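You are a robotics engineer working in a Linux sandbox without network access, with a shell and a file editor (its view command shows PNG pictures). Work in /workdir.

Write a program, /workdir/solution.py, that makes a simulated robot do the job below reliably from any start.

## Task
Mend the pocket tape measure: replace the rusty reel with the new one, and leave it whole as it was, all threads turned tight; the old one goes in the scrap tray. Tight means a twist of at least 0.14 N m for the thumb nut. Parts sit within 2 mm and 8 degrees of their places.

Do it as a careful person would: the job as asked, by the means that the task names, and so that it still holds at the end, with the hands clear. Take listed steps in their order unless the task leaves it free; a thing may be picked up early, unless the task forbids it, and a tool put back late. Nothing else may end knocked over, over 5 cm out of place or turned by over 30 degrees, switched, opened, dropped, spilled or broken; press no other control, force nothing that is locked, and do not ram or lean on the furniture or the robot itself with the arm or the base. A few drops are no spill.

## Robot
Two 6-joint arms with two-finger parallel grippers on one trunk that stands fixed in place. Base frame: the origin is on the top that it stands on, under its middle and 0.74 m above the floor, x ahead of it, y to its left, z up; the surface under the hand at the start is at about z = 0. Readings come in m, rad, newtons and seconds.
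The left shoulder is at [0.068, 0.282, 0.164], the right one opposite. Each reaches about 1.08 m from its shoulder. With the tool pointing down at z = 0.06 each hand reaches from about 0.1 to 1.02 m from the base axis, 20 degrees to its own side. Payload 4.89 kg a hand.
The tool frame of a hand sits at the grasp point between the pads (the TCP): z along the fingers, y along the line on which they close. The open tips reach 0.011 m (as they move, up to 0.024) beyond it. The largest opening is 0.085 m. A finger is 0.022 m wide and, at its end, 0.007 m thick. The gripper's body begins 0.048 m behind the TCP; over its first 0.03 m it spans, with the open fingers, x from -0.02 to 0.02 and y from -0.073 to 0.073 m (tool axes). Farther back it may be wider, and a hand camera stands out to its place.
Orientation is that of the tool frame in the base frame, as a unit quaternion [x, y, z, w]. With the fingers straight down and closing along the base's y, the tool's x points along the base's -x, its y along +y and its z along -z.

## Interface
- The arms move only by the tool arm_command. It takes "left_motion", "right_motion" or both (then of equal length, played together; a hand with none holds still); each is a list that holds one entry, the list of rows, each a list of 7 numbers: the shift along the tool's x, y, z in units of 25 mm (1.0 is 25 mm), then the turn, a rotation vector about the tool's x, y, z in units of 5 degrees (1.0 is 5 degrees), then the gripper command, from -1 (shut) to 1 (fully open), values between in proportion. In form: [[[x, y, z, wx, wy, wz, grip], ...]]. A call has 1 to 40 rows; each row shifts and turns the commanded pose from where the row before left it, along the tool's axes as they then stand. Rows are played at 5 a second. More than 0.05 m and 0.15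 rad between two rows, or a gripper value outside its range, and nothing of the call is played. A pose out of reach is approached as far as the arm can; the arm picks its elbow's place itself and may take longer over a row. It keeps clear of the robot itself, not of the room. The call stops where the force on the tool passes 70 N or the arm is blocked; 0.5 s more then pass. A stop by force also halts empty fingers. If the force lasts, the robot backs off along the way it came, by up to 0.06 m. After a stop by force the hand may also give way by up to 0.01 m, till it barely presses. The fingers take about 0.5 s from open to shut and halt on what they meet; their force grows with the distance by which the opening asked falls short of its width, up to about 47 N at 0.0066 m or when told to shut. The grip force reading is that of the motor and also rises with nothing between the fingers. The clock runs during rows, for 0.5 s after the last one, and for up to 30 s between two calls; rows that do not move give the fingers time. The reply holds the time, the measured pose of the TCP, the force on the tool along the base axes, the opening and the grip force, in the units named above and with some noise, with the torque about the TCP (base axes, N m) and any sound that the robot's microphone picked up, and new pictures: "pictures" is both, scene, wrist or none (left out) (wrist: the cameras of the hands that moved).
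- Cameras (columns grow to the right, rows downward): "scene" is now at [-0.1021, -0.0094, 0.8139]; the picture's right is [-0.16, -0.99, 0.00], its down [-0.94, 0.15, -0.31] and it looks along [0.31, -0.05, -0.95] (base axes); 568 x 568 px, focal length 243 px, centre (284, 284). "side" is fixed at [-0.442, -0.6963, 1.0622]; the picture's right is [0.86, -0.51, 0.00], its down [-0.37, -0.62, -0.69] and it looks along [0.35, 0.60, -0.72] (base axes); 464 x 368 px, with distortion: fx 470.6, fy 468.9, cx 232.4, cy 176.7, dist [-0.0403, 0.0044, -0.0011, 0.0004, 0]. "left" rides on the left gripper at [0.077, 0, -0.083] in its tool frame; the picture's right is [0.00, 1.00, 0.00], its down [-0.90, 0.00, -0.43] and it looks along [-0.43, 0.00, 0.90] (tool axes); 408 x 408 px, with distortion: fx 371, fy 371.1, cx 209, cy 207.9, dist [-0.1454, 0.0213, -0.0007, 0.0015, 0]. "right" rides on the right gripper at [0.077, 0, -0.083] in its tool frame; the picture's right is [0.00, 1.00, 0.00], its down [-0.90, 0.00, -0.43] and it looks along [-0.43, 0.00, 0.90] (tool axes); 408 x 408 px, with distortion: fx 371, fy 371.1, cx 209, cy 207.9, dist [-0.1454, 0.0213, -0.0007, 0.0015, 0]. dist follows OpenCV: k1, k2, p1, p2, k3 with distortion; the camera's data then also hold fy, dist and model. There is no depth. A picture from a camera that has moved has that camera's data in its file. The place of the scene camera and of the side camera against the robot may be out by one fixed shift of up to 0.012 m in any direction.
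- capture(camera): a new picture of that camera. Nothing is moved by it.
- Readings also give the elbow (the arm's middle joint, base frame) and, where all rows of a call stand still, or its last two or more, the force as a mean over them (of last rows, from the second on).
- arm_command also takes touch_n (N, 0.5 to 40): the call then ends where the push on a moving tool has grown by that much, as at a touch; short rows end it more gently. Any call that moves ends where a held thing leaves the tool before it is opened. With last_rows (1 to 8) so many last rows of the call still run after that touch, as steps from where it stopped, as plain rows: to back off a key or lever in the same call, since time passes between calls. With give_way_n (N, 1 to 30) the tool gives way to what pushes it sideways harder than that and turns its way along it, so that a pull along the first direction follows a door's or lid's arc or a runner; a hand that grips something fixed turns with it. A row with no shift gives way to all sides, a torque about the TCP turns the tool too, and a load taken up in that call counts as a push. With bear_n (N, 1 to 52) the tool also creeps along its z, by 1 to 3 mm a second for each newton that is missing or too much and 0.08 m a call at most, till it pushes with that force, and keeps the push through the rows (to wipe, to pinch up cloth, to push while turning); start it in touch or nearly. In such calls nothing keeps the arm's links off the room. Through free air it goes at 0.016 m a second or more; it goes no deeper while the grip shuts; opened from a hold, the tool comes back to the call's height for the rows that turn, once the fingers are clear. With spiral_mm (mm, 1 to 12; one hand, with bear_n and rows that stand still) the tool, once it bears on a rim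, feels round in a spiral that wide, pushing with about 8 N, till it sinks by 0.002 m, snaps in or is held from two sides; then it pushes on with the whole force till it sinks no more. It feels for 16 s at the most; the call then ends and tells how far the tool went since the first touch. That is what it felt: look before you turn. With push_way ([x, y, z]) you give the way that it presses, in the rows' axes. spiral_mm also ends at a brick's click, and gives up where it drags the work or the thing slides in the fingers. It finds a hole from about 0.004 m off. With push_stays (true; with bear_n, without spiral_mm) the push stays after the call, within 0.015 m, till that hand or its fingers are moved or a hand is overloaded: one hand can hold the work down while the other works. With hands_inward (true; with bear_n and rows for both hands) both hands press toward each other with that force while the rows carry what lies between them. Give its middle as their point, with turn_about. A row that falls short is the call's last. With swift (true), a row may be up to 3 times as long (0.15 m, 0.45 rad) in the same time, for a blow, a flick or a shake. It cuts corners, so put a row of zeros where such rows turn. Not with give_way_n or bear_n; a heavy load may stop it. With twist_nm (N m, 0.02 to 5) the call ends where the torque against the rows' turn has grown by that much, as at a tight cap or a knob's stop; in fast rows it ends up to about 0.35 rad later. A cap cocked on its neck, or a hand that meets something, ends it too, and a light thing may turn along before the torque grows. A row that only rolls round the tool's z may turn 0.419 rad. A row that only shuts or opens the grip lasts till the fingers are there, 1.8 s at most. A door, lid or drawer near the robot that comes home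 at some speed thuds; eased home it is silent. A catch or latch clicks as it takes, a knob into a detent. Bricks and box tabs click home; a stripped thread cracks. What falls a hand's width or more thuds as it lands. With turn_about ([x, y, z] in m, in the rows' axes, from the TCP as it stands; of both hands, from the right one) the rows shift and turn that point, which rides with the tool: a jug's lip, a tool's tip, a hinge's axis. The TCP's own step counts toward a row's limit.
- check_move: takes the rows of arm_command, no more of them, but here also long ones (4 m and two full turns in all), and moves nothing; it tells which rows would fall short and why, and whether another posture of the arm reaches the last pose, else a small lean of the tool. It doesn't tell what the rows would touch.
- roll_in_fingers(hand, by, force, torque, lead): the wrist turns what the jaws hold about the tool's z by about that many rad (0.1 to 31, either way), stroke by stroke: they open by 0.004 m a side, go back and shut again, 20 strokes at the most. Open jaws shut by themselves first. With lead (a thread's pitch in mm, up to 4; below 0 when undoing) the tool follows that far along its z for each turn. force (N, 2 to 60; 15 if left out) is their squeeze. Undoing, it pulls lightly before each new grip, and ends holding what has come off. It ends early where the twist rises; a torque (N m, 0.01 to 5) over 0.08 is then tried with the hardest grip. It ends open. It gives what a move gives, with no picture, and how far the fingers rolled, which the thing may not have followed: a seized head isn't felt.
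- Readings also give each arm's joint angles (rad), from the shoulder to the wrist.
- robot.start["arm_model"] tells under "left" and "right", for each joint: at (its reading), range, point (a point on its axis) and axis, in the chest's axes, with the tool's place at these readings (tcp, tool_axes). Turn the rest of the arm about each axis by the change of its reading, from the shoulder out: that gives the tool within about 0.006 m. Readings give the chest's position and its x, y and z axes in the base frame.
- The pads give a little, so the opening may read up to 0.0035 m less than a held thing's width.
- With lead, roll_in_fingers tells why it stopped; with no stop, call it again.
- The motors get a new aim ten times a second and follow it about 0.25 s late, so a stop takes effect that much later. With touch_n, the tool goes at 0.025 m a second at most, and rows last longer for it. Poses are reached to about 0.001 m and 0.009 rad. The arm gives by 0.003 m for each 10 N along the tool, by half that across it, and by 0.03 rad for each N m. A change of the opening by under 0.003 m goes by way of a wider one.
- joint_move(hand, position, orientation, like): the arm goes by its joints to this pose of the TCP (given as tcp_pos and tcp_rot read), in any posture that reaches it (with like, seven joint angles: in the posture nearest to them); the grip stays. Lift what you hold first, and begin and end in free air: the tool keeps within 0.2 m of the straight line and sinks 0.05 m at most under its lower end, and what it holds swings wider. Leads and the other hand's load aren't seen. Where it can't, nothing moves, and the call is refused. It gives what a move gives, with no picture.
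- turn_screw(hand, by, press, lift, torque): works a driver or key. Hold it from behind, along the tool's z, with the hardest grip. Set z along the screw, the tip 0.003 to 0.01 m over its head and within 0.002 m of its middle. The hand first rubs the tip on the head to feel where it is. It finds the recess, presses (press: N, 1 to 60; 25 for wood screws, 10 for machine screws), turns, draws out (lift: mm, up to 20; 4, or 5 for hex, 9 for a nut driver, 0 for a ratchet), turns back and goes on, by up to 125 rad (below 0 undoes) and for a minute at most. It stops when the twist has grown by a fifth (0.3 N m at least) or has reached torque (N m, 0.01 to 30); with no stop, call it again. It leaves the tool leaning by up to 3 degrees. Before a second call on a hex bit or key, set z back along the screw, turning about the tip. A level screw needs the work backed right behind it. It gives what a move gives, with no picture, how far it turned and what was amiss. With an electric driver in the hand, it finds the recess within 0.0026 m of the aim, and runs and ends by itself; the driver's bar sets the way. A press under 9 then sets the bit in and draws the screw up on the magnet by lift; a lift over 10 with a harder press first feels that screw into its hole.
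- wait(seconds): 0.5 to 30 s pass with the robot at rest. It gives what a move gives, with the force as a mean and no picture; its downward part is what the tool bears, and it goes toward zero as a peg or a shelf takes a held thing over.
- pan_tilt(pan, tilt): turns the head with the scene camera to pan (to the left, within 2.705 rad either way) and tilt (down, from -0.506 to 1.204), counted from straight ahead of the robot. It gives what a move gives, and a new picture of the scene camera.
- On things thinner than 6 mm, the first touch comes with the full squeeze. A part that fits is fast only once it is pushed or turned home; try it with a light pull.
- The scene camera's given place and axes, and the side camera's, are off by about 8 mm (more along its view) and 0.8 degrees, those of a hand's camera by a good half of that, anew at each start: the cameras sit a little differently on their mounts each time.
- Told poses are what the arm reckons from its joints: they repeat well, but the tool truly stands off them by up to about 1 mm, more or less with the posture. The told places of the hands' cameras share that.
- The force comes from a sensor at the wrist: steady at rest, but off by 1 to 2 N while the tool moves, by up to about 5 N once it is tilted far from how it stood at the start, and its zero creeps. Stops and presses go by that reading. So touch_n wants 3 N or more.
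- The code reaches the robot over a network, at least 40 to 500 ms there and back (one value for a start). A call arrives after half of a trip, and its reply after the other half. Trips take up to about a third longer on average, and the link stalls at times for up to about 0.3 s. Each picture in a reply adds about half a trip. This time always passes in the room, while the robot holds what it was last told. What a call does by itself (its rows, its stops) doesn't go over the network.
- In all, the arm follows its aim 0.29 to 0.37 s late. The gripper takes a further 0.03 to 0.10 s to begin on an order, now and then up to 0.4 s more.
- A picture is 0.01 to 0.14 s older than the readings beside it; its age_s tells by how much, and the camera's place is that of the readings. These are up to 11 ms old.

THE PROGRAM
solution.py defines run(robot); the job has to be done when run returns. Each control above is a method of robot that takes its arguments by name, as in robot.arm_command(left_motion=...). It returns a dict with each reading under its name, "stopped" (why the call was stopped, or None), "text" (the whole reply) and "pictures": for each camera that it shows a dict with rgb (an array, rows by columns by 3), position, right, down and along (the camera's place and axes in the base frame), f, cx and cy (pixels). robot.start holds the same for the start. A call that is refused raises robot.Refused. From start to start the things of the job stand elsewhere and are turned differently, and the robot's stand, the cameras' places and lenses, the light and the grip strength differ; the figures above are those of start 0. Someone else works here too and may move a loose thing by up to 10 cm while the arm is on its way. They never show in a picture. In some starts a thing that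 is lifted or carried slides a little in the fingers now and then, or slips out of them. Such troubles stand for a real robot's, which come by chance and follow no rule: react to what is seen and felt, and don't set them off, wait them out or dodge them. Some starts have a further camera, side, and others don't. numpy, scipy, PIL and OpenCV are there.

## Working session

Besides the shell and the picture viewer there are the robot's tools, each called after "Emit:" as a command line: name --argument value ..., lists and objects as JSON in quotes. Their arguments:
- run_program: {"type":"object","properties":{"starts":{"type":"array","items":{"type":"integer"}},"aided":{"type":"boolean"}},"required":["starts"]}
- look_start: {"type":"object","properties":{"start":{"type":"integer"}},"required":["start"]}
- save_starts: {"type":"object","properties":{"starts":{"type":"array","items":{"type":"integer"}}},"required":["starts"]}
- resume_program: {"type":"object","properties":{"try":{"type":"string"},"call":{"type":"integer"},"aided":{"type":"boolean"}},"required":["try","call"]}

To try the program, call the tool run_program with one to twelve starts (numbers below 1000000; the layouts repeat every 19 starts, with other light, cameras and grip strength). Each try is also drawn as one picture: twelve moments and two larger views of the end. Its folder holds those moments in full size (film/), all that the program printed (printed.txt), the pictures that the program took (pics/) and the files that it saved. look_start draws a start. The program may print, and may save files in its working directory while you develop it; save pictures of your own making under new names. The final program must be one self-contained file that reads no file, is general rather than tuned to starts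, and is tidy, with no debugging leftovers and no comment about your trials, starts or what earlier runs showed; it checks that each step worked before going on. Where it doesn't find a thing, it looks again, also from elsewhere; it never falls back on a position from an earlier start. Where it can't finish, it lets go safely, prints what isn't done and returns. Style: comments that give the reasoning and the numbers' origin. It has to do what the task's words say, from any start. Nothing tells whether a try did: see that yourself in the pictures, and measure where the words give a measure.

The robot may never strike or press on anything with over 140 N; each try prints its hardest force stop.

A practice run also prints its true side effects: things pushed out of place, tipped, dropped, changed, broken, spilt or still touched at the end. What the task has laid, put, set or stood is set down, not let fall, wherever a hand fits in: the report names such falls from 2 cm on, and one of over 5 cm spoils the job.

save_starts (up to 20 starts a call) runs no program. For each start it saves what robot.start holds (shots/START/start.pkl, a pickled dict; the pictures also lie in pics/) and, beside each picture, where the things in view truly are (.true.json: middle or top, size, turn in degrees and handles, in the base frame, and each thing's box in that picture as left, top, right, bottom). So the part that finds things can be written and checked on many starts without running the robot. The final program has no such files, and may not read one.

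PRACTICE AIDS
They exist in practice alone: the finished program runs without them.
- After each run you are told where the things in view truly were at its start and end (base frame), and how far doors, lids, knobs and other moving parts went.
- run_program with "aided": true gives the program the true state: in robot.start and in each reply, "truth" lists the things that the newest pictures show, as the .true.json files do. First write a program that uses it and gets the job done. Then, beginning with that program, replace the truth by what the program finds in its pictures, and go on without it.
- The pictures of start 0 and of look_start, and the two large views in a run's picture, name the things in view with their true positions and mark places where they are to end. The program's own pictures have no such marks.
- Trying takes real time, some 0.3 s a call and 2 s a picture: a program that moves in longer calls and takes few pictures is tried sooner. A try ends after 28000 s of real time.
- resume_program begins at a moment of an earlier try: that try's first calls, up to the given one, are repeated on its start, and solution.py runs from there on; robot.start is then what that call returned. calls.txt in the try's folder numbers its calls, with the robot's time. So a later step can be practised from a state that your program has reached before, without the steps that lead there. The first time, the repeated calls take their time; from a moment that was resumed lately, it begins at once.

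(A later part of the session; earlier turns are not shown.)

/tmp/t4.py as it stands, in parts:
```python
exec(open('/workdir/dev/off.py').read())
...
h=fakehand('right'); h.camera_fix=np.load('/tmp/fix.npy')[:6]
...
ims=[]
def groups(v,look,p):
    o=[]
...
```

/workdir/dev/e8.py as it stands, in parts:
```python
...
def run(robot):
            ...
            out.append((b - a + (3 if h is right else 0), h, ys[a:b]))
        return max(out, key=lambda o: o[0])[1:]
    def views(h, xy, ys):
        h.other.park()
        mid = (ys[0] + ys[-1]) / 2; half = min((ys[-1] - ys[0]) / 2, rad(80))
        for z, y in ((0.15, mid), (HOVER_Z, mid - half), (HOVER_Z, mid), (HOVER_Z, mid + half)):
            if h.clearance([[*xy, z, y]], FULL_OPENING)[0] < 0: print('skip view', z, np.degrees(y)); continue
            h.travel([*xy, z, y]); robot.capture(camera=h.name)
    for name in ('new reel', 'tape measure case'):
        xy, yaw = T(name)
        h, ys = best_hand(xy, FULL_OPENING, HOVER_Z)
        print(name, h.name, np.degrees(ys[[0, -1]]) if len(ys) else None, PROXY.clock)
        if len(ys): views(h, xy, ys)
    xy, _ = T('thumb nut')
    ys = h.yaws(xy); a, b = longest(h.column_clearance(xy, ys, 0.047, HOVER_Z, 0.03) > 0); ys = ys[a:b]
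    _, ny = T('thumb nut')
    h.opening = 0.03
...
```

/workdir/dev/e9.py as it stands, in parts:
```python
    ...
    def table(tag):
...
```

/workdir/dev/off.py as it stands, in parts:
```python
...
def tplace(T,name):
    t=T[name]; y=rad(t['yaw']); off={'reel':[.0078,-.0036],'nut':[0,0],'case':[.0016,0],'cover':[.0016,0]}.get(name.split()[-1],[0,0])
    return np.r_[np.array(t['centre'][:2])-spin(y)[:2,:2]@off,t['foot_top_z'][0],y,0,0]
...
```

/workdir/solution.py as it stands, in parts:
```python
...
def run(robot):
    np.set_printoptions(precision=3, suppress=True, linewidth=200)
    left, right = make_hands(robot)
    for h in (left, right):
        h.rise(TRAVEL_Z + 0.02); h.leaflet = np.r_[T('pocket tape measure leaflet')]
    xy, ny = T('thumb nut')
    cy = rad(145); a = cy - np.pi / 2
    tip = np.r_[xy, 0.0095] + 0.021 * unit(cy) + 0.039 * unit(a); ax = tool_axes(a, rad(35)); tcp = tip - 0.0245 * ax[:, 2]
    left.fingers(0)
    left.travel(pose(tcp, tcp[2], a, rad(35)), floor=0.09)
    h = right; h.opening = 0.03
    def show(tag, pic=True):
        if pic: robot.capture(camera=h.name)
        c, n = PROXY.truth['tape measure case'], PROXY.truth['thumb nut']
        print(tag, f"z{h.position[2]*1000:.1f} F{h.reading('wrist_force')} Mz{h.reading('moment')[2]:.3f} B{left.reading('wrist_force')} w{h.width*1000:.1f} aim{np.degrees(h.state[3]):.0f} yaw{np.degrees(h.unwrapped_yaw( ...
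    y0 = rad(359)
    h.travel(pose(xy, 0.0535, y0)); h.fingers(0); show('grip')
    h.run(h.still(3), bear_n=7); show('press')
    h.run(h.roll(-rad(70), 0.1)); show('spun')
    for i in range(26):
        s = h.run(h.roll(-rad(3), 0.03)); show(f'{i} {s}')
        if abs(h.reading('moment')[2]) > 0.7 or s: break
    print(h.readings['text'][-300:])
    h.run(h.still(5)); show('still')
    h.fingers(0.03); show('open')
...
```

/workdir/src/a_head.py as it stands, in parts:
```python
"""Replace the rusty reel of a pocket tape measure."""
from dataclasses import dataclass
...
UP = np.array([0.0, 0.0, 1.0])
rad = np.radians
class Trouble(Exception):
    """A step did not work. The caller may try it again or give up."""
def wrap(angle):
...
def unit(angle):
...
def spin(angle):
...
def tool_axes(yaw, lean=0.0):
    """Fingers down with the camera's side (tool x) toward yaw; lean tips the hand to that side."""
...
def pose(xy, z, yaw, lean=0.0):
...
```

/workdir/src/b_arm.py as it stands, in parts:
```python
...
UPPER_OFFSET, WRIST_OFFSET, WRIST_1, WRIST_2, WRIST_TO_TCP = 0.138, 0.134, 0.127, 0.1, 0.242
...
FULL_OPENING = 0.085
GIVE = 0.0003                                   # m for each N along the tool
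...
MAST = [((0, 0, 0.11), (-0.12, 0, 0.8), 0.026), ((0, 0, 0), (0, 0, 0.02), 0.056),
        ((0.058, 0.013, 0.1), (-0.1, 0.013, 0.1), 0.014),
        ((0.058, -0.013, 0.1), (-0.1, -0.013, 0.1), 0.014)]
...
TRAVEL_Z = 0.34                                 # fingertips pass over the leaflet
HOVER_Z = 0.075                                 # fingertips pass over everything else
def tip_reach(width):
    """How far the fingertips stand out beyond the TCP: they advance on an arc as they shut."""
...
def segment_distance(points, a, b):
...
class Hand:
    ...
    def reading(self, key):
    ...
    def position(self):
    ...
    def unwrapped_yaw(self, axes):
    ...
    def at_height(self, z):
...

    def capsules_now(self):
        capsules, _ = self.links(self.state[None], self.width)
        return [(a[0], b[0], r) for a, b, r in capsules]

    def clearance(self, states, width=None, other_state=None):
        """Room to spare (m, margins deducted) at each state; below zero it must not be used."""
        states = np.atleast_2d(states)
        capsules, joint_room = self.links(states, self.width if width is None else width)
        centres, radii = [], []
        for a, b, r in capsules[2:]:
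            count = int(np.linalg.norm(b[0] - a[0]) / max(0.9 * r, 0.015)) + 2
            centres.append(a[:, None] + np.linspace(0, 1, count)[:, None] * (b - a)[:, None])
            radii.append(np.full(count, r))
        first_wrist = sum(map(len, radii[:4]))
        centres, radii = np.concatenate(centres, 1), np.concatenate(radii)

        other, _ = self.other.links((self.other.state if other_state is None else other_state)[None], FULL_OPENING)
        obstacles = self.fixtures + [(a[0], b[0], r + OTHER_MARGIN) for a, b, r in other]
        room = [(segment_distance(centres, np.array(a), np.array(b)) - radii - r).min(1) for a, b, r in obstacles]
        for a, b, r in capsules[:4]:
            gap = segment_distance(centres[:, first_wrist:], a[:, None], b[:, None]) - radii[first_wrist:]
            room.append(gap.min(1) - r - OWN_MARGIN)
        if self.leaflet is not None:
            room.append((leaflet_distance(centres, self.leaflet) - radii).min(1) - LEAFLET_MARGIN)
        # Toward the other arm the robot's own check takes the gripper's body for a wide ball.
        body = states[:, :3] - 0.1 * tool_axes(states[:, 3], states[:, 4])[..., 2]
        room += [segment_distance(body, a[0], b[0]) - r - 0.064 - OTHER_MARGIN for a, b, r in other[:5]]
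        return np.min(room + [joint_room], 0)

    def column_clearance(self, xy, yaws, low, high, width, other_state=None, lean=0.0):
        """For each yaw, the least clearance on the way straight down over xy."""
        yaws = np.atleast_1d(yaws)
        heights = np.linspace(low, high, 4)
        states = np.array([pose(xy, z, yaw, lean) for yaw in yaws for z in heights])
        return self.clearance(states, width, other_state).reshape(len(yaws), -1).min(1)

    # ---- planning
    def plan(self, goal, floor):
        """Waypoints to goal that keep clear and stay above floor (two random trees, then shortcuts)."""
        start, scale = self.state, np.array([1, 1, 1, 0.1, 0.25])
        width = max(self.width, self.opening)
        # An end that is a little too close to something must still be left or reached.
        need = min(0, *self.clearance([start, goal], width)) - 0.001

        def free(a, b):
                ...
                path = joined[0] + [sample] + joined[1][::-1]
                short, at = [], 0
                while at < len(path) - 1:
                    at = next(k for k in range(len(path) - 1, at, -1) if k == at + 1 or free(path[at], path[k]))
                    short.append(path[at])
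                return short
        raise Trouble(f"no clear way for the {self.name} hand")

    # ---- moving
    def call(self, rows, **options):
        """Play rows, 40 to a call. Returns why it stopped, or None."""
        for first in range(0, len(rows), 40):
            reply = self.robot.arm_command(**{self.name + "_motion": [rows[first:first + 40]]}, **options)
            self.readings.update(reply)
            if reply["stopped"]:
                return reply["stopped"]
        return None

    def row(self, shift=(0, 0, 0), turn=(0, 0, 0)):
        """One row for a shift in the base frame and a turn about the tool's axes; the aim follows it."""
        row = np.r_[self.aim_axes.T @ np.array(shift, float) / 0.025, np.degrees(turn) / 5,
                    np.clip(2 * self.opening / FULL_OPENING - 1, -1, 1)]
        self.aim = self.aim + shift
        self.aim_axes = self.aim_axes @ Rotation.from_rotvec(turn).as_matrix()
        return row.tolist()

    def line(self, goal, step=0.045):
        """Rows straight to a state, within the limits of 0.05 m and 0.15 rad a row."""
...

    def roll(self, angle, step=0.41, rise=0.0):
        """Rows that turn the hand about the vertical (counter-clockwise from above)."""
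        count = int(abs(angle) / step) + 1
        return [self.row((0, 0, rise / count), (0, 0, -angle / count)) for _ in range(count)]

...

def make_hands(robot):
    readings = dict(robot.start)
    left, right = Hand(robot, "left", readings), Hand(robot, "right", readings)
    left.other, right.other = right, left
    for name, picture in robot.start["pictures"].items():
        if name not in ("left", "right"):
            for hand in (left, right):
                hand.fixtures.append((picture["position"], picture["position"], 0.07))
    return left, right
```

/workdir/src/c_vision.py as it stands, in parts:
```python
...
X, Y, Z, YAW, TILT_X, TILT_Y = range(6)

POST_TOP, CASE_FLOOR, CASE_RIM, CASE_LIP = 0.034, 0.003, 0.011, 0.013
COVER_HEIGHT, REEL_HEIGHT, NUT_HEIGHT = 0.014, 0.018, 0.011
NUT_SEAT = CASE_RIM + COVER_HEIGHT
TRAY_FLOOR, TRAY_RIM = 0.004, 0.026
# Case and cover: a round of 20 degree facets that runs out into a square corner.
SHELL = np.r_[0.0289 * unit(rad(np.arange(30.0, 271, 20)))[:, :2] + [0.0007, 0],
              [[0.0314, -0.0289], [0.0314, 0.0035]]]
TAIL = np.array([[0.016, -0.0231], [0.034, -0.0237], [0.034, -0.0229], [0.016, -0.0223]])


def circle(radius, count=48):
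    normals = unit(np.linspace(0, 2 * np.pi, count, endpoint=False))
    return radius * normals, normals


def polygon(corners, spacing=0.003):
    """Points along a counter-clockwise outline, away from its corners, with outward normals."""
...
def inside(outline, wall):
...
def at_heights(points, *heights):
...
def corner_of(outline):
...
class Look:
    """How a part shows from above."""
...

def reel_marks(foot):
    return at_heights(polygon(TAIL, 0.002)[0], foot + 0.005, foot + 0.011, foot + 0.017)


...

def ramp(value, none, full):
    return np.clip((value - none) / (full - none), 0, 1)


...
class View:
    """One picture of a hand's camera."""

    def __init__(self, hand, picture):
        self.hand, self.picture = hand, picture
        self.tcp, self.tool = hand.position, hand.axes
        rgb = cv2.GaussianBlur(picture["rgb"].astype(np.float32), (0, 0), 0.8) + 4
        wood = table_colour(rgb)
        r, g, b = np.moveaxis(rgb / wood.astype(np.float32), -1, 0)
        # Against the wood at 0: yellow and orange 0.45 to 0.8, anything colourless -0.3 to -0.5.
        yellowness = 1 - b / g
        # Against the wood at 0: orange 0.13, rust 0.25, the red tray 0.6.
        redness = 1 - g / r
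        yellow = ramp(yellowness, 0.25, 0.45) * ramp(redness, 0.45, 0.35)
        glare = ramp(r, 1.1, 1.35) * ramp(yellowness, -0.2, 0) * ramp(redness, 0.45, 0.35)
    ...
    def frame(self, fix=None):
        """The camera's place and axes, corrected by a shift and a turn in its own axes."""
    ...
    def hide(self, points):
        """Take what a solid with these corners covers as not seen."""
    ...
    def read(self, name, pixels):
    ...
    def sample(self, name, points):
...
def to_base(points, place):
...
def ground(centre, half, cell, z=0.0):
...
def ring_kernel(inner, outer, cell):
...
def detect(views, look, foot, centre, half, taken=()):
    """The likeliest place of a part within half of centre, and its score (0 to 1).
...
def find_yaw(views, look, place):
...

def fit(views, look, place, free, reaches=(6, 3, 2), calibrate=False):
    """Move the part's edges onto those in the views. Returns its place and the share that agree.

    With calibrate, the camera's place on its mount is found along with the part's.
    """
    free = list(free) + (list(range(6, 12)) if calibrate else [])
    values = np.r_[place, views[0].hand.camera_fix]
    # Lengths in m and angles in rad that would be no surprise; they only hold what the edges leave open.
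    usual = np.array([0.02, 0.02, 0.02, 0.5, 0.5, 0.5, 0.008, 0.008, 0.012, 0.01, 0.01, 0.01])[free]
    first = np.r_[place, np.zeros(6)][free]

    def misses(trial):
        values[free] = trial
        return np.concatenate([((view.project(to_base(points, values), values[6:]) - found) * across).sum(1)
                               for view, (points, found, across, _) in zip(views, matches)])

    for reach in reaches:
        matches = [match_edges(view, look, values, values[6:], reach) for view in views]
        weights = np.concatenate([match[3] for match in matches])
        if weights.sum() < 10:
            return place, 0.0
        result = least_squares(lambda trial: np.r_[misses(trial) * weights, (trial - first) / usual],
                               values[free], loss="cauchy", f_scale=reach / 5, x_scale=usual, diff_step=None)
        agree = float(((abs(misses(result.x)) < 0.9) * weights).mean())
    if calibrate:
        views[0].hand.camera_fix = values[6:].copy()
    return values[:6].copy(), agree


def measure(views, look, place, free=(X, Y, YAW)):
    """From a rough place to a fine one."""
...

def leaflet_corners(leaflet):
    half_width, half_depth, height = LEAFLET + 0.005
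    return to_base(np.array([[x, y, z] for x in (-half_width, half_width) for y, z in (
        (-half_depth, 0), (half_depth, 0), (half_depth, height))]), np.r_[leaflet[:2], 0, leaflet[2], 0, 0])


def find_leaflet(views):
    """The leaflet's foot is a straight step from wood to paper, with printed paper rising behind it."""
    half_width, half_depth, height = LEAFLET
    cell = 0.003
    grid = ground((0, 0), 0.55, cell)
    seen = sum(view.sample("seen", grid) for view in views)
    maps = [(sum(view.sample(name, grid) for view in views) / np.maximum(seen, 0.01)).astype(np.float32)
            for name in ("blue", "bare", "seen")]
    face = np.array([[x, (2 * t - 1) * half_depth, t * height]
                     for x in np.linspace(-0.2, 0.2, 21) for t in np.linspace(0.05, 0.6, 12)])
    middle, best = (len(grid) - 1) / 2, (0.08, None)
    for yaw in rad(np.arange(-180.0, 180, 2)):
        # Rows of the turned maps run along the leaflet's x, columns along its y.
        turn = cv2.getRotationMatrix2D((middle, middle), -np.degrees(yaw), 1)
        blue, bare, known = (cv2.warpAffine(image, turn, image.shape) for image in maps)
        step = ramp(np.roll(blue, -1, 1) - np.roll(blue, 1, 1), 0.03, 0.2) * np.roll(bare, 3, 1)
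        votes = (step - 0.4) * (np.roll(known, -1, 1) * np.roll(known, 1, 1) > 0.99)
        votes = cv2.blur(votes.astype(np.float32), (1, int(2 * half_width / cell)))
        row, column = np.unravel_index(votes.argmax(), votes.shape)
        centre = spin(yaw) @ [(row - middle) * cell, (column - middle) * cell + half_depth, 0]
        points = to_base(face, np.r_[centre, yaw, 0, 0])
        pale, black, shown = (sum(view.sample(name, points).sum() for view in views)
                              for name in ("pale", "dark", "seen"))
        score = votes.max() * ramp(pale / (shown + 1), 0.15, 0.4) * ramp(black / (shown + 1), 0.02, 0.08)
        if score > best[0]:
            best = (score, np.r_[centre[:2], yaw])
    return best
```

View /tmp/m.png

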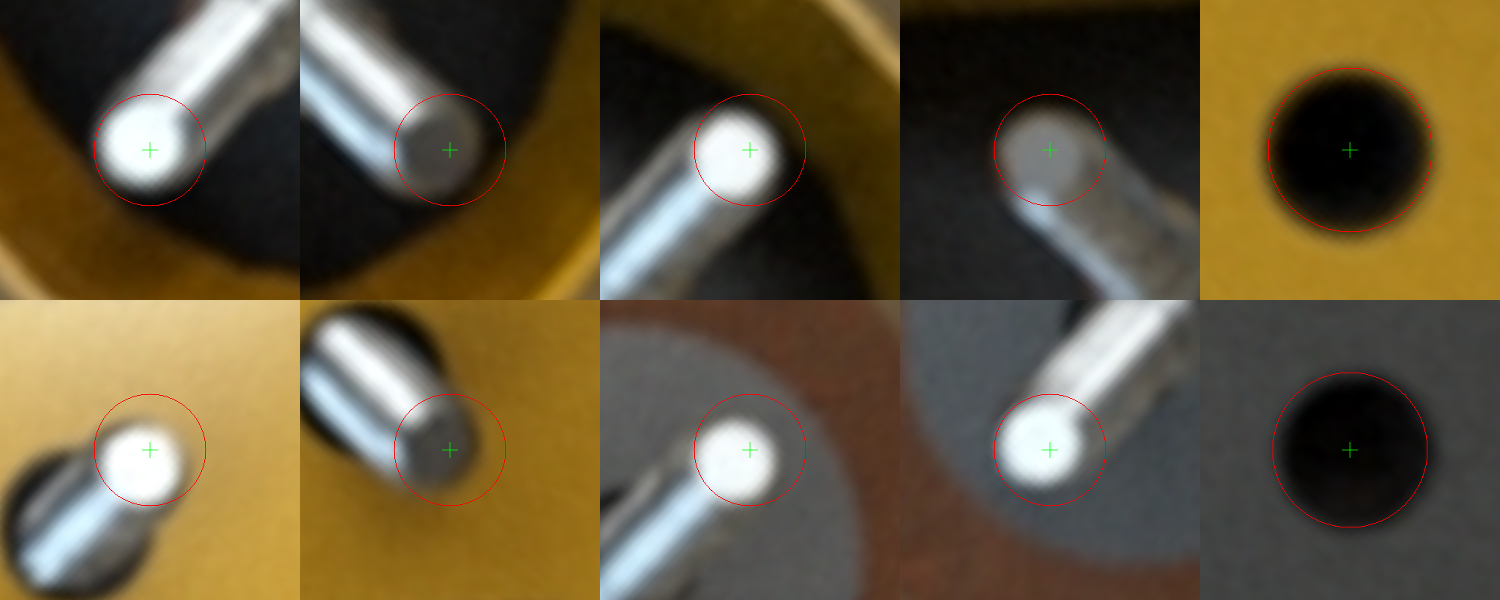

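```bash
cd /workdir; python3 - <<'E'
p='/workdir/src/c_vision.py'; s=open(p).read()
def rep(a,b):
    global s
    assert a in s,a
    s=s.replace(a,b)
i=s.index('# Case and cover: a round'); j=s.index('def circle')
s=s[:i]+'''# Case and cover: a round of 20 degree facets that runs out into a square corner.
SHELL = np.r_[0.0287 * unit(rad(np.arange(30.0, 271, 20)))[:, :2], [[0.0307, -0.0287], [0.0307, 0.0035]]]
TAIL = np.array([[0.016, -0.0234], [0.034, -0.0234], [0.034, -0.0218], [0.016, -0.0218]])


'''+s[j:]
i=s.index('def reel_marks'); j=s.index('def ramp')
s=s[:i]+'''def cover_look(foot):
    top = foot + COVER_HEIGHT
    return Look(top, [("label", 0.0145, 0.021, True), ("dark", 0.0245, 0.0275, True)],
                ("black", at_heights(corner_of(inside(polygon(SHELL), 0.002)), top)),
                [(circle(0.0232, 72), top, top, "orange"), (polygon(SHELL), top - 0.0039, top, "cool")])


TAIL_MARKS = at_heights(polygon(TAIL, 0.002)[0], 0.006, 0.01, 0.015)
CASE_MARKS = ("yellow", at_heights(corner_of(inside(polygon(SHELL), 0.0015)), 0.008, CASE_RIM))
CASE_EDGE = (polygon(SHELL), 0.0018, 0.0113, "orange")
REEL_TOP = CASE_FLOOR + REEL_HEIGHT
HUB = circle(0.0143)
NEW_RINGS = [("yellow", 0.016, 0.021, True), ("pale", 0.006, 0.009, True), ("pale", 0.009, 0.0125, True)]
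RUSTY_RINGS = [("rust", 0.016, 0.021, True), ("grey", 0.006, 0.012, True)]

COVER, CLOSED_CASE = cover_look(0), cover_look(CASE_RIM)
NEW_REEL = Look(REEL_HEIGHT, NEW_RINGS, ("yellow", TAIL_MARKS),
                [(HUB, REEL_HEIGHT, REEL_HEIGHT, "blue"), (circle(0.0225), 0.0024, 0.0167, "orange"),
                 (polygon(TAIL, 0.001), 0.0034, 0.0163, "orange")])
RUSTY_REEL = Look(REEL_HEIGHT, RUSTY_RINGS, ("rust", TAIL_MARKS),
                  [(inside(HUB, 0), REEL_HEIGHT, REEL_HEIGHT, "reddish")])
EMPTY_CASE = Look(0.008, [("yellow", 0.0245, 0.0285, True), ("black", 0.008, 0.018, True)], CASE_MARKS,
                  [(inside(polygon(SHELL), 0.003), CASE_FLOOR, CASE_LIP, "orange"), CASE_EDGE])
RUSTY_IN_CASE = Look(REEL_TOP, RUSTY_RINGS, CASE_MARKS, [(inside(HUB, 0), REEL_TOP, REEL_TOP, "reddish"), CASE_EDGE])
NEW_IN_CASE = Look(REEL_TOP, NEW_RINGS, CASE_MARKS, [(HUB, REEL_TOP, REEL_TOP, "blue"), CASE_EDGE])
NUT = Look(NUT_HEIGHT, [("grey", 0.004, 0.009, True), ("bare", 0.019, 0.025, True)], None,
           [(circle(0.0096), NUT_HEIGHT, NUT_HEIGHT, "blue"),
            (inside(circle(0.003, 20), 0), NUT_HEIGHT, NUT_HEIGHT, "blue")])
SCRAP_TRAY = Look(0.015, [("red", 0.03, 0.06, True), ("red", 0.06, 0.075, True), ("red", 0.095, 0.11, False)],
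                  None, [])


'''+s[j:]
rep("CASE_RIM, CASE_LIP = 0.034, 0.003, 0.011, 0.013","CASE_RIM, CASE_LIP = 0.034, 0.003, 0.011, 0.0133")
rep('''    def __init__(self, hand, picture):
        self.hand, self.picture = hand, picture
        self.tcp, self.tool = hand.position, hand.axes
        rgb = cv2.GaussianBlur(picture["rgb"]''','''    def __init__(self, hand, picture=None):
        self.hand = hand
        self.picture = picture or hand.robot.capture(camera=hand.name)["pictures"][hand.name]
        self.tcp, self.tool = hand.position, hand.axes
        rgb = cv2.GaussianBlur(self.picture["rgb"]''')
rep(", x_scale=usual, diff_step=None)",", x_scale=usual)")
rep("    return best\n","    return best[1]\n")
rep("best = (len(grid) - 1) / 2, (0.08, None)","best = (len(grid) - 1) / 2, (0.15, None)")
rep('''def leaflet_corners(''','''def calibrate(views, look, place):
    """Find how the camera sits on its mount from several views of one part at a known height."""
    hand = views[0].hand
    main_edge = Look(look.top, look.rings, look.marks, look.edges[:1])
    place = place.copy()
    place[YAW] = find_yaw(views, look, place) if look.marks else 0
    place, _ = fit(views, main_edge, place, (X, Y), (20, 12, 8, 5, 3), with_camera=True)
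    place, _ = measure(views, look, place)
    place, agree = fit(views, look, place, (X, Y, YAW), (3, 2), with_camera=True)
    hand.calibrated = agree > 0.45
    if not hand.calibrated:
        hand.camera_fix = np.zeros(6)


def share(views, colour, points):
    """How much of what is seen of these points has that colour."""
    return (sum(view.sample(colour, points).sum() for view in views)
            / (sum(view.sample("seen", points).sum() for view in views) + 1e-6))


def disc(place, inner, outer, z=0.0):
    points = ground(place, outer, 0.002, z).reshape(-1, 3)
    radius = np.linalg.norm(points[:, :2] - place[:2], axis=1)
    return points[(radius >= inner) & (radius <= outer)]


def floor_under(views, place):
    """The height of what a part lies on: the table or a tray, told by the colour around it."""
    around = disc(place, 0.026, 0.036)
    in_tray = share(views, "grey", around) + share(views, "red", around) > share(views, "bare", around)
    return TRAY_FLOOR if in_tray else 0.0


def nut_shows(view, place):
    """The side of the nut that faces the camera is black; without it the label shows there."""
    points, normals = circle(0.0098)
    toward = view.frame()[0] - place[:3]
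    facing = normals @ toward > 0.6 * np.linalg.norm(toward[:2])
    return share([view], "dark", at_heights(points[facing], NUT_SEAT + 0.007, NUT_SEAT + 0.009) + place[:3]) > 0.4


def leaflet_corners(''')
rep("def fit(views, look, place, free, reaches=(6, 3, 2), calibrate=False):","def fit(views, look, place, free, reaches=(6, 3, 2), with_camera=False):")
rep("With calibrate, the camera's place on its mount is found along with the part's.","with_camera also finds the camera's place on its mount, and keeps it.")
rep("if calibrate else","if with_camera else"); rep("    if calibrate:\n","    if with_camera:\n")
rep('''        pale, black, shown = (sum(view.sample(name, points).sum() for view in views)
                              for name in ("pale", "dark", "seen"))
        score = votes.max() * ramp(pale / (shown + 1), 0.15, 0.4) * ramp(black / (shown + 1), 0.02, 0.08)
''','''        score = (votes.max() * ramp(share(views, "pale", points), 0.15, 0.4)
                 * ramp(share(views, "dark", points), 0.02, 0.08))
''')
open(p,'w').write(s)

p='/workdir/src/b_arm.py'; s=open(p).read()
i=s.index('    def capsules_now'); j=s.index('    def clearance'); s=s[:i]+s[j:]
i=s.index('    def column_clearance'); j=s.index('    # ---- planning')
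s=s[:i]+'''    def column_clearance(self, states, width):
        """For each state, the least clearance on the way down to it, with the other arm parked."""
        states = np.atleast_2d(states)
        columns = np.concatenate([states + [0, 0, above, 0, 0] for above in (0, 0.022, 0.045)])
        return self.clearance(columns, width, self.other.park_state()).reshape(3, -1).min(0)

'''+s[j:]
i=s.index('    # ---- moving'); j=s.index('    def row(')
s=s[:i]+'    # ---- moving\n'+s[j:]
i=s.index('    def roll('); j=s.index('def make_hands')
s=s[:i]+'''    def roll(self, angle, step=0.41):
        """Rows that turn the upright hand about the vertical (counter-clockwise from above)."""
        count = int(abs(angle) / step) + 1
        return [self.row(turn=(0, 0, -angle / count)) for _ in range(count)]

    def still(self, count=1):
        return [self.row() for _ in range(count)]

    def run(self, rows, **options):
        """Play rows, 40 to a call, and keep the aim true. Returns why it stopped, or None."""
        stopped = None
        try:
            for first in range(0, len(rows), 40):
                reply = self.robot.arm_command(**{self.name + "_motion": [rows[first:first + 40]]}, **options)
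                self.readings.update(reply)
                stopped = reply["stopped"]
                if stopped:
                    break
        except self.robot.Refused as refusal:
            stopped = f"refused: {refusal}"
        if stopped and ("touch_n" not in options or "measured one" in stopped):
            self.aim, self.aim_axes = self.position, self.axes
        elif stopped or "bear_n" in options:
            self.aim = np.r_[self.aim[:2], self.position[2] - GIVE * max(self.push, 0)]
        return stopped

    def trust_readings(self, part):
        """In free air the true aim is near the measured pose; this keeps small errors from adding up."""
        self.aim = self.aim + part * (self.position - self.aim)
        turn = Rotation.from_matrix(self.aim_axes.T @ self.axes).as_rotvec()
        self.aim_axes = self.aim_axes @ Rotation.from_rotvec(part * turn).as_matrix()

    def travel(self, goal, floor=HOVER_Z):
        """Go to a state by a clear way that stays above floor, rising to it first."""
        floor = min(floor, goal[2])
        for _ in range(3):
            rows = self.line(self.at_height(floor), 0.02) if self.state[2] < floor - 0.002 else []
            for waypoint in self.plan(goal, floor):
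                rows += self.line(waypoint, 0.025 if self.load else 0.045)
            stopped = self.run(rows + self.still())
            arrived = not stopped and np.linalg.norm(self.position - goal[:3]) < 0.004
            self.trust_readings(0.5 if arrived else 1)
            if self.load and not self.holding:
                raise Trouble(f"the {self.name} hand lost its load")
            if arrived:
                return
        raise Trouble(f"the {self.name} hand did not arrive ({stopped})")

    def rise(self, z, step=0.02):
        if self.state[2] < z:
            self.run(self.line(self.at_height(z), step))

    def feel_down(self, slow_from, lowest, force=3.0):
        """Sink until something is touched, and say whether it was.

        A stop takes 0.3 s, so from slow_from on the hand creeps, which keeps the push under 10 N.
        """
        for z, step, limit in ((slow_from, 0.005, force + 2), (lowest, 0.0012, force)):
            if self.state[2] > z + 0.0005 and self.run(self.line(self.at_height(z), step) + self.still(), touch_n=limit):
                return True
        return self.push > force

    def unload(self):
        """Take back what the arm has given, so that it does not spring down as the fingers open."""
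        if self.push > 2:
            self.run(self.line(self.at_height(self.position[2]), 0.004))

    def fingers(self, opening):
        """A lone row for the grip lasts until the fingers are there."""
        self.opening = opening
        self.run(self.still())

    @property
    def holding(self):
        return self.opening == 0 and self.width > 0.002

    def park_state(self):
        """Swung out and back with the upper arm upright, which frees all the table between the arms."""
        pan = self.side * rad(130)
        xy = self.base + (0.43 * unit(pan) + WRIST_OFFSET * self.side * np.cross(unit(pan), UP))[:2]
        return pose(xy, 0.5, pan + np.pi)

    def to_gate(self):
        """To the state over the work from which the arm swings out, high above anything on the table."""
        xy = (0.28, self.side * 0.18)
        self.travel(pose(xy, TRAVEL_Z + 0.02, self.pan(xy) + np.pi),
                    TRAVEL_Z if self.state[2] > TRAVEL_Z - 0.01 else HOVER_Z)

    def park(self):
        if self.state[2] < TRAVEL_Z - 0.01:
            self.to_gate()
        self.travel(self.park_state(), TRAVEL_Z)


'''+s[j:]
open(p,'w').write(s)
E
cat > src/d_job.py <<'E'
# --------------------------------------------------------------------------------------
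# Handling the parts.
# --------------------------------------------------------------------------------------

@dataclass
class Grip:
    """How a part is held from above."""
    height: float       # of the TCP over the part's foot
    width: float        # what the opening then reads
    opening: float      # to pass over it
    turns: np.ndarray   # tool yaws against the part's that suit, the best first
    radius: float       # of the part with all that stands out


ANY_TURN = rad(np.arange(0.0, 360, 15))
# The fingertips stay 4 mm over the nut's foot.
NUT_GRIP = Grip(0.0285, 0.0192, 0.034, ANY_TURN, 0.012)
# Pairs of facets face each other at these yaws.
COVER_GRIP = Grip(0.024, 0.0575, 0.074, rad([-50, -30, 130, 150, -10, 170]), 0.043)
# The fingertips stay over the case's lip, and these yaws keep them off the tail.
REEL_GRIP = Grip(0.0338, 0.0445, 0.062, rad([-50, -35, -65, -20, -80, 130, 145, 115, 160, 100]), 0.048)
BY_NUT = Grip(NUT_SEAT + NUT_GRIP.height, 0.0192, 0.034, ANY_TURN, 0.048)
BY_POST = Grip(0.052, 0.005, 0.025, ANY_TURN, 0.048)

LOOK_OPENING = 0.074        # the fingers are out of the camera's way
CAMERA_OUT, CAMERA_UP = 0.077, 0.083
CARRY = 0.04                # a carried part's foot: just over the post, so a slip is a short fall
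STAND_BACK = 0.05           # from this far behind its goal the camera sees past what is carried
# Where the right hand surveys from, as (x, y, yaw); the left hand mirrors it.
SURVEY = [(0.2, -0.2, -90), (0.22, 0.08, -90), (0.22, 0.2, 0), (0.22, -0.12, 0)]


class Part:
    def __init__(self, name, looks, grip=None):
        self.name, self.looks, self.grip = name, looks, grip
        self.look = looks[0]
        self.place = None       # where it was last seen or put
        self.apart = False      # it lies by itself, not on the case
        self.blocked = []       # tool yaws at which the fingers did not get down to it


def distance(a, b):
    return float(np.linalg.norm(np.subtract(a[:2], b[:2])))


def longest_run(yaws, clear):
    runs = [run for run in np.split(np.arange(len(yaws)), np.flatnonzero(np.diff(clear.astype(int))) + 1)
            if clear[run[0]]]
    return yaws[max(runs, key=len)] if runs else yaws[:0]


def stand_back(state):
    return pose(state[:3] - STAND_BACK * unit(state[3]), state[2] + CARRY, *state[3:])


class Bench:
    """The table with its loose things, and one hand at a time that looks at them and moves them."""

    def __init__(self, robot):
        self.hands = make_hands(robot)
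        self.hand = self.hands[1]
        self.case = Part("tape measure", [CLOSED_CASE], BY_NUT)
        self.nut = Part("thumb nut", [NUT], NUT_GRIP)
        self.cover = Part("cover", [COVER], COVER_GRIP)
        self.rusty = Part("rusty reel", [RUSTY_REEL], REEL_GRIP)
        self.new = Part("new reel", [NEW_REEL], REEL_GRIP)
        self.tray = Part("scrap tray", [SCRAP_TRAY])
        self.case.apart = self.new.apart = True
        self.table = ground((0.15, 0), 0.4, 0.005)
        self.bare = None        # where the table was seen bare
        self.view = None        # the last close view
        self.held, self.held_at, self.held_agree = None, None, 0

    def use(self, hand):
        if hand is not self.hand:
            self.hand.park()
            self.hand = hand
            hand.to_gate()

    def others(self, part):
        return [other for other in (self.case, self.nut, self.cover, self.rusty, self.new)
                if other is not part and other.apart and other.place is not None]

    # ---- looking
    def hide_leaflet(self, view):
        leaflet = self.hand.leaflet
        if leaflet is not None and view.tcp[2] > 0.15:
            corners = leaflet_corners(leaflet)
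            origin, axes = view.frame()
            if ((corners - origin) @ axes[:, 2]).min() > 0.01:
                view.hide(corners)
        return view

    def survey(self):
        """Views of all the table from high up; they also tell where the leaflet stands and what is bare."""
        hand, views = self.hand, []
        hand.opening = FULL_OPENING
        if hand.state[2] < TRAVEL_Z - 0.01:
            hand.to_gate()
        for x, y, yaw in SURVEY:
            xy = (x, -hand.side * y)
            yaws = hand.yaws(xy, rad(1))
            hand.travel(pose(xy, TRAVEL_Z, yaws[abs(wrap(yaws + hand.side * rad(yaw))).argmin()]), TRAVEL_Z)
            views.append(View(hand))
        if hand.leaflet is None:
            hand.leaflet = hand.other.leaflet = find_leaflet(views)
        views = [self.hide_leaflet(view) for view in views]
        self.bare = np.max([view.sample("bare", self.table) for view in views], 0)
        return views

    def viewpoints(self, xy, lowest):
        """The lowest states from which the camera has a free view of xy, all at one height and slant."""
        hand = self.hand
        for z in [z for z in (HOVER_Z, 0.11, 0.15, 0.21, 0.27, TRAVEL_Z) if z >= lowest]:
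            best = []
            for slant in rad([28, 15, 38]):
                ahead = CAMERA_OUT - (z + CAMERA_UP - 0.015) * np.tan(slant)
                states = np.array([pose(xy[:2] - ahead * unit(yaw)[:2], z, yaw) for yaw in hand.yaws(xy, rad(10))])
                eyes = states[:, :3] + CAMERA_OUT * unit(states[:, 3]) + CAMERA_UP * UP
                sight = np.linspace(eyes, np.tile([*xy[:2], 0.015], (len(eyes), 1)), 16)[:12]
                free = np.min([segment_distance(sight, np.array(a), np.array(b)).min(0) - r for a, b, r in MAST], 0)
                states = states[(hand.clearance(states, LOOK_OPENING) > 0.004) & (free > 0.012)]
                best = states if len(states) > len(best) + 6 or not len(best) else best
            if len(best) >= 4:
                return best
        raise Trouble(f"the {hand.name} hand has no view of {np.round(xy[:2], 2)}")

    def look(self, xy, lowest=HOVER_Z, turn=0.0):
        """A view of xy, from about the present yaw or from one that differs by turn."""
        hand, states = self.hand, self.viewpoints(xy, lowest)
        hand.opening = LOOK_OPENING
        hand.travel(states[abs(abs(states[:, 3] - hand.state[3]) - turn).argmin()])
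        return self.hide_leaflet(View(hand))

    def rough(self, views, part, centre, half, wrong=()):
        """(score, look, place) for each way in which the part may show, the likeliest first."""
        taken = [other.place for other in self.others(part)] + list(wrong) if part.grip else []
        found = [(look, *detect(views, look, 0.0, centre, half, taken)) for look in part.looks]
        return sorted(((score, look, place) for look, place, score in found if score > 0.2), key=lambda f: -f[0])

    def calibrate(self, view, part, look, place):
        """Walk the camera round a part, high and low, until it is known how the camera sits."""
        hand, views = self.hand, [view]
        states = self.viewpoints(place, HOVER_Z)
        states = states[np.linspace(0.1 * len(states), 0.9 * len(states) - 1, 4).astype(int)]
        for state in states if abs(states[0, 3] - hand.state[3]) < abs(states[-1, 3] - hand.state[3]) else states[::-1]:
            hand.travel(state)
            views.append(View(hand))
        views.append(self.look(place, states[0, 2] + 0.06, rad(60)))
        found = [detect([view], look, place[Z], place, 0.03) for view in views]
        if np.median([score for _, score in found]) > 0.3:
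            calibrate(views, look, np.median([place for place, _ in found], 0))

    def close_look(self, part, turn):
        """Measure the part near where it is thought to be, following it if it lies off to a side."""
        for _ in range(4):
            view = self.view = self.look(part.place, turn=turn)
            found = self.rough([view], part, part.place, 0.14)
            if not found:
                return False
            for _, _, place in found:
                place[Z] = 0.0 if part is self.case else floor_under([view], place)
            if not self.hand.calibrated and distance(found[0][2], part.place) < 0.03:
                self.calibrate(view, part, *found[0][1:])
                if not self.hand.calibrated:
                    return False
                turn = 0.0
                continue
            fits = [(*measure([view], look, detect([view], look, place[Z], place, 0.02)[0]), look, score)
                    for score, look, place in found]
            place, agree, look, score = max(fits, key=lambda f: f[1] + 0.3 * f[3])
            if agree < 0.4:
                place = found[0][2]
            moved = distance(place, part.place)
            if agree < 0.4 and moved < 0.025:
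                return False
            part.place, turn = place, 0.0
            if moved < 0.025:
                part.look = look
                return True
        return False

    def locate(self, part):
        """Find a part exactly. Where it is not where it was, search ever wider, with both hands."""
        last, wrong = part.place, []
        for search in ("close", "close", "near", "near", "survey", "again", "other hand", "again"):
            if search == "other hand":
                self.use(self.hand.other)
                wrong = []
            if search == "near" and last is not None:
                found = self.rough([self.look(last, 0.21, rad(100))], part, last, 0.19, wrong)
            elif search in ("survey", "other hand", "again"):
                views = views if search == "again" else self.survey()
                found = self.rough(views, part, (0.12, 0), 0.42, wrong)
            else:
                found = [(1, None, last)] if last is not None else []
            if found:
                part.place = found[0][2]
                if self.close_look(part, rad(70) if wrong else 0.0):
                    return
                wrong.append(found[0][2] if search != "close" else np.full(2, np.inf))
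        part.place = last
        raise Trouble(f"the {part.name} was not found")

    def locate_tray(self):
        """The tray is too large for a close view, and a few mm are of no matter."""
        for search in ("near", "near", "survey", "other hand"):
            if search == "other hand":
                self.use(self.hand.other)
            if search == "near" and self.tray.place is not None:
                found = self.rough([self.look(self.tray.place, 0.21)], self.tray, self.tray.place, 0.19)
            else:
                found = self.rough(self.survey(), self.tray, (0.12, 0), 0.42)
            if found:
                settled = self.tray.place is not None and distance(found[0][2], self.tray.place) < 0.03
                self.tray.place = found[0][2]
                if settled or search != "near":
                    return
        raise Trouble("the scrap tray was not found")

    # ---- choosing
    def room(self, hand, xy):
        """The share of all yaws at which the hand can work at xy and look at it past a load."""
        states = np.array([pose(xy, COVER_GRIP.height, yaw) for yaw in hand.yaws(xy, rad(20))])
        behind = hand.clearance([stand_back(state) for state in states], 0.06, hand.other.park_state())
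        return float(((hand.column_clearance(states, LOOK_OPENING) > 0.002) & (behind > 0.002)).mean())

    def free_spot(self, part, near, hands):
        """A bare spot, clear of the other parts, that is close to near and roomy for all these hands."""
        radius = max(part.grip.radius + 0.008, 0.03)
        free = cv2.filter2D(self.bare, -1, ring_kernel(0, radius, 0.005), borderType=cv2.BORDER_CONSTANT) > 0.95
        spots = self.table[::3, ::3][free[::3, ::3]]
        for other in self.others(part) + [self.tray] * (self.tray.place is not None):
            apart = radius + (other.grip.radius + 0.015 if other.grip else 0.09)
            spots = spots[np.linalg.norm(spots[:, :2] - other.place[:2], axis=1) > apart]
        best = (-np.inf, None)
        for spot in sorted(spots, key=lambda spot: distance(spot, near)):
            cost = 2 * distance(spot, near)
            if 0.85 - cost <= best[0]:
                break
            room = min(self.room(hand, spot) for hand in hands)
            if room > 0.2 and min(room, 0.85) - cost > best[0]:
                best = (min(room, 0.85) - cost, spot)
        if best[1] is None:
            raise Trouble(f"no free spot for the {part.name}")
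        return best[1]

    def grip_states(self, hand, grip, place, turns, lean):
        """The states that hold a part at place, and the clearance of each."""
        middle = hand.pan(place) + np.pi
        yaws = middle + wrap(turns - middle)
        reach = tip_reach(grip.width)
        # A leaning hand keeps its fingertips where they were, and a little higher for their lower corner.
        tip = place[:3] + (grip.height - reach + 0.005 * abs(np.sin(lean))) * UP
        tcps = tip - reach * tool_axes(yaws, np.full_like(yaws, lean))[..., 2]
        states = np.c_[tcps, yaws, np.full_like(yaws, lean)]
        return states, hand.column_clearance(states, grip.opening)

    def way(self, hand, part, goal, lean=0.0):
        """The best pair of states to take a part and to put it at goal (x, y, z and perhaps yaw), or None."""
        grip, free_yaw = part.grip, len(goal) == 3
        takes, take_room = self.grip_states(hand, grip, part.place, part.place[YAW] + grip.turns, lean)
        puts, put_room = self.grip_states(hand, grip, goal, ANY_TURN if free_yaw else goal[YAW] + grip.turns, lean)
        if part is not self.case:
            behind = [stand_back(state) for state in puts]
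            put_room = np.minimum(put_room, hand.clearance(behind, grip.width, hand.other.park_state()))
        take_room -= 0.003 * len(part.blocked)
        for yaw in part.blocked:
            take_room[abs(wrap(takes[:, 3] - yaw)) < 0.2] = -1
        room = np.minimum(take_room[:, None], put_room)
        if not free_yaw:
            room[~np.eye(len(room), dtype=bool)] = -1
        rank = 0 if grip.turns is ANY_TURN else np.arange(len(takes))[:, None]
        turning = abs(takes[:, 3:4] - puts[:, 3]) + abs(takes[:, 3:4] - hand.state[3])
        merit = np.where(room > 0, np.minimum(room, 0.015) - 0.001 * rank - 0.0004 * turning, -np.inf)
        take, put = np.unravel_index(merit.argmax(), merit.shape)
        return (takes[take], puts[put]) if room[take, put] > 0 else None

    # ---- taking and putting
    def held_place(self, tcp=None, yaw=None):
        """Where the held part is, by the measured pose or for a given one."""
        tcp = self.hand.position if tcp is None else tcp
        yaw = self.hand.unwrapped_yaw(self.hand.axes) if yaw is None else yaw
        return np.r_[tcp + spin(yaw) @ self.held_at[:3], yaw + self.held_at[YAW], 0, 0]

    def note_held(self, place):
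        yaw = self.hand.unwrapped_yaw(self.hand.axes)
        self.held_at = np.r_[spin(-yaw) @ (place[:3] - self.hand.position), wrap(place[YAW] - yaw)]

    def take(self, part, state):
        """Close the fingers on a part, and see how it sits in them while its height is still known."""
        hand, grip = self.hand, part.grip
        hand.opening = grip.opening
        hand.travel(pose(state, max(state[2] + 0.02, HOVER_Z), *state[3:]))
        stopped = hand.run(hand.line(state, 0.004) + hand.still(), touch_n=5)
        if stopped or np.linalg.norm(hand.position - state[:3]) > 0.002:
            part.blocked.append(state[3])
            raise Trouble(f"the fingers did not get down to the {part.name}")
        hand.fingers(0)
        if abs(hand.width - grip.width) > 0.004:
            raise Trouble(f"the grip on the {part.name} failed")
        place, self.held_agree = fit([View(hand)], part.look, part.place, (X, Y, YAW), (12, 6, 3, 2))
        self.held, hand.load, part.blocked = part, grip.radius, []
        self.note_held(place if self.held_agree > 0.3 else part.place)

    def lift(self, foot=CARRY):
        """Straight up and slowly, as the part may have to slide off the post."""
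        self.hand.rise(foot - self.held_at[Z], 0.006)
        if not self.hand.holding:
            raise Trouble(f"the {self.held.name} slipped out")

    def state_for(self, goal, put):
        """The state near put that brings the held part, as it sits in the fingers, to goal."""
        yaw = put[3] if len(goal) == 3 else put[3] + wrap(goal[YAW] - self.held_at[YAW] - put[3])
        return np.r_[goal[:3] - spin(yaw) @ self.held_at[:3], yaw, put[4]]

    def carry(self, state):
        self.hand.travel(state, state[2])

    def view_past_load(self, state):
        """Look at the goal from behind it, and check that the load still sits as it was taken."""
        part = self.held
        self.carry(stand_back(state))
        view, expected = View(self.hand), self.held_place()
        place, agree = fit([view], part.look, expected, (X, Y, YAW), (10, 6, 3, 2))
        firm = agree > 0.6 * self.held_agree and agree > 0.3 and distance(place, expected) < 0.001
        if firm:
            self.note_held(place)
        outline = np.c_[SHELL, np.zeros(len(SHELL))] if part is self.cover else circle(part.grip.width / 2 + 0.002)[0]
        if part.grip is REEL_GRIP:
            outline = np.r_[outline, [[0.039, -0.02, 0], [0.039, -0.031, 0]]]
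        view.hide(to_base(at_heights(1.04 * outline, -0.002, part.look.top + 0.001), place))
        return view, firm

    def let_go(self):
        hand, part = self.hand, self.held
        hand.unload()
        part.place = self.held_place()
        hand.fingers(part.grip.opening)
        self.held, hand.load = None, 0.0
        hand.rise(HOVER_Z)

    def set_down(self, state, above=CARRY):
        """Lower the load until it rests, so that it does not fall; a part that slid rests sooner."""
        hand = self.hand
        self.carry(state + [0, 0, above, 0, 0])
        touched = hand.feel_down(state[2] + 0.006, state[2] - 0.005)
        if not hand.holding:
            raise Trouble(f"the {self.held.name} slipped out")
        if not touched or hand.position[2] > state[2] + 0.009:
            raise Trouble(f"the {self.held.name} did not come to rest where it should")
        self.let_go()

    def lay_aside(self, near, hands=None):
        """Put the load on a free spot, after a look that it is still free."""
        hand, part = self.hand, self.held
        for _ in range(4):
            spot = self.free_spot(part, near, hands or [hand])
            puts, room = self.grip_states(hand, part.grip, spot, ANY_TURN, hand.state[4])
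            room = np.minimum(room, hand.clearance([stand_back(state) for state in puts]))
            state = self.state_for(spot, puts[(np.minimum(room, 0.01) - 0.001 * abs(puts[:, 3] - hand.state[3])).argmax()])
            view, _ = self.view_past_load(state)
            if share([view], "bare", disc(spot, 0, part.grip.radius + 0.005)) > 0.85:
                part.apart = True
                return self.set_down(state)
            self.bare[np.linalg.norm(self.table - spot, axis=-1) < 0.03] = 0
        raise Trouble(f"no free spot for the {part.name}")

    def move_aside(self, part, near, hands=None, refresh=None):
        """Move a part to a free spot with whichever hand can take it, leaning if it must."""
        for lean in rad([0, 15, -15, 28, -28]):
            for hand in (self.hand, self.hand.other):
                if self.way(hand, part, self.free_spot(part, near, hands or [hand]), lean):
                    if hand is not self.hand:
                        self.use(hand)
                        (refresh or self.locate)(part)
                    way = self.way(self.hand, part, self.free_spot(part, near, hands or [self.hand]), lean)
                    if way:
                        self.take(part, way[0])
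                        self.lift()
                        return self.lay_aside(near, hands)
        raise Trouble(f"neither hand can take the {part.name}")

    def fetch(self, part, goal):
        """Take a loose part so that it can be put at goal, handing it on by the table if need be."""
        for _ in range(4):
            self.locate(part)
            way = self.way(self.hand, part, goal)
            if way:
                self.take(part, way[0])
                self.lift()
                return way[1]
            if self.way(self.hand.other, part, goal):
                self.use(self.hand.other)
            else:
                self.move_aside(part, self.case.place, self.hands)
        raise Trouble(f"the {part.name} cannot be brought where it belongs")


# --------------------------------------------------------------------------------------
# The job. The case is light and loose, so the hand that turns the nut also presses it on the
# table, whose friction then holds about 0.007 N m for each newton.
# --------------------------------------------------------------------------------------

RUN_PRESS = 10              # holds against the free thread (0.03 N m); the nut slides in the pads from 13 N
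LOOSEN_PRESS, TIGHTEN_PRESS = 35, 50
THREAD_TURNS, LOOSE_NUT = 6.1, 0.031    # it is off after that many turns, and then rests at this height
TIGHT = 0.14 + 0.03         # what the task asks, and twice the noise of the torque reading


class Job(Bench):
    def __init__(self, robot):
        super().__init__(robot)
        self.home = None            # where the tape measure lay
        self.nut_top = None         # TCP height at which shut fingers touched the seated nut
        self.turns_out = 0.0
        self.nut_on = True
        self.scrapped = self.renewed = self.jammed = self.tight = self.shifted = self.finished = False

    def begin(self):
        for hand in self.hands:
            hand.rise(TRAVEL_Z + 0.02, 0.045)
        self.hand.other.park()
        views = self.survey()
        for part in (self.new, self.case, self.tray):
            found = self.rough(views, part, (0.12, 0), 0.42)
            part.place = found[0][2] if found else None

    def inspect(self, part=None):
        """See where the case is and what is on it; a part named is on it and gets its place from it."""
        self.locate(self.case)
        self.nut_on = self.case.look is CLOSED_CASE and nut_shows(self.view, self.case.place)
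        self.case.grip = BY_NUT if self.nut_on else BY_POST
        self.renewed |= self.case.look is NEW_IN_CASE
        if self.home is None:
            self.home = self.case.place.copy()
        if part:
            part.place = self.seat(part)

    def seat(self, part):
        foot = {self.nut: LOOSE_NUT, self.cover: CASE_RIM}.get(part, CASE_FLOOR)
        return self.case.place + [0, 0, foot, 0, 0, 0]

    def step(self):
        """Look at the case, and do what its state calls for next."""
        if self.bare is None:
            self.begin()
        if self.case.place is not None and not self.hand.calibrated:
            self.use(self.roomier_hand())
        self.inspect()
        look = self.case.look
        if self.tight:
            self.put_back()
        elif self.room(self.roomier_hand(), self.case.place) < 0.55:
            self.shifted = True
            self.move_aside(self.case, self.case.place, refresh=lambda _: self.inspect())
        elif self.nut_on and self.room(self.hand, self.case.place) < 0.55:
            self.use(self.hand.other)
        elif self.nut_on:
            self.screw_home() if self.renewed and not self.jammed else self.unscrew()
        elif look is CLOSED_CASE:
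            self.fit_part(self.nut) if self.renewed and not self.jammed else self.take_cover_off()
        elif look is NEW_IN_CASE:
            self.jammed = False
            self.fit_part(self.cover)
        elif look is RUSTY_IN_CASE or not self.scrapped:
            self.scrap()
        else:
            self.fit_part(self.new)

    def roomier_hand(self):
        return max((self.hand, self.hand.other),
                   key=lambda hand: min(self.room(hand, self.case.place), 0.7) + 0.05 * (hand is self.hand))

    # ---- the nut
    def sweep(self):
        """The lowest and highest yaw between which the hand can turn on the nut."""
        yaws = self.hand.yaws(self.case.place)
        states = [pose(self.case.place, BY_NUT.height - 0.005, yaw) for yaw in yaws]
        yaws = longest_run(yaws, self.hand.column_clearance(states, BY_NUT.opening) > 0.002)
        if len(yaws) < 20:
            raise Trouble("no room to turn the nut")
        return yaws[0], yaws[-1]

    def grip_nut(self, yaw):
        hand = self.hand
        state = pose(self.case.place, BY_NUT.height + 0.0005, yaw)
        hand.opening = BY_NUT.opening
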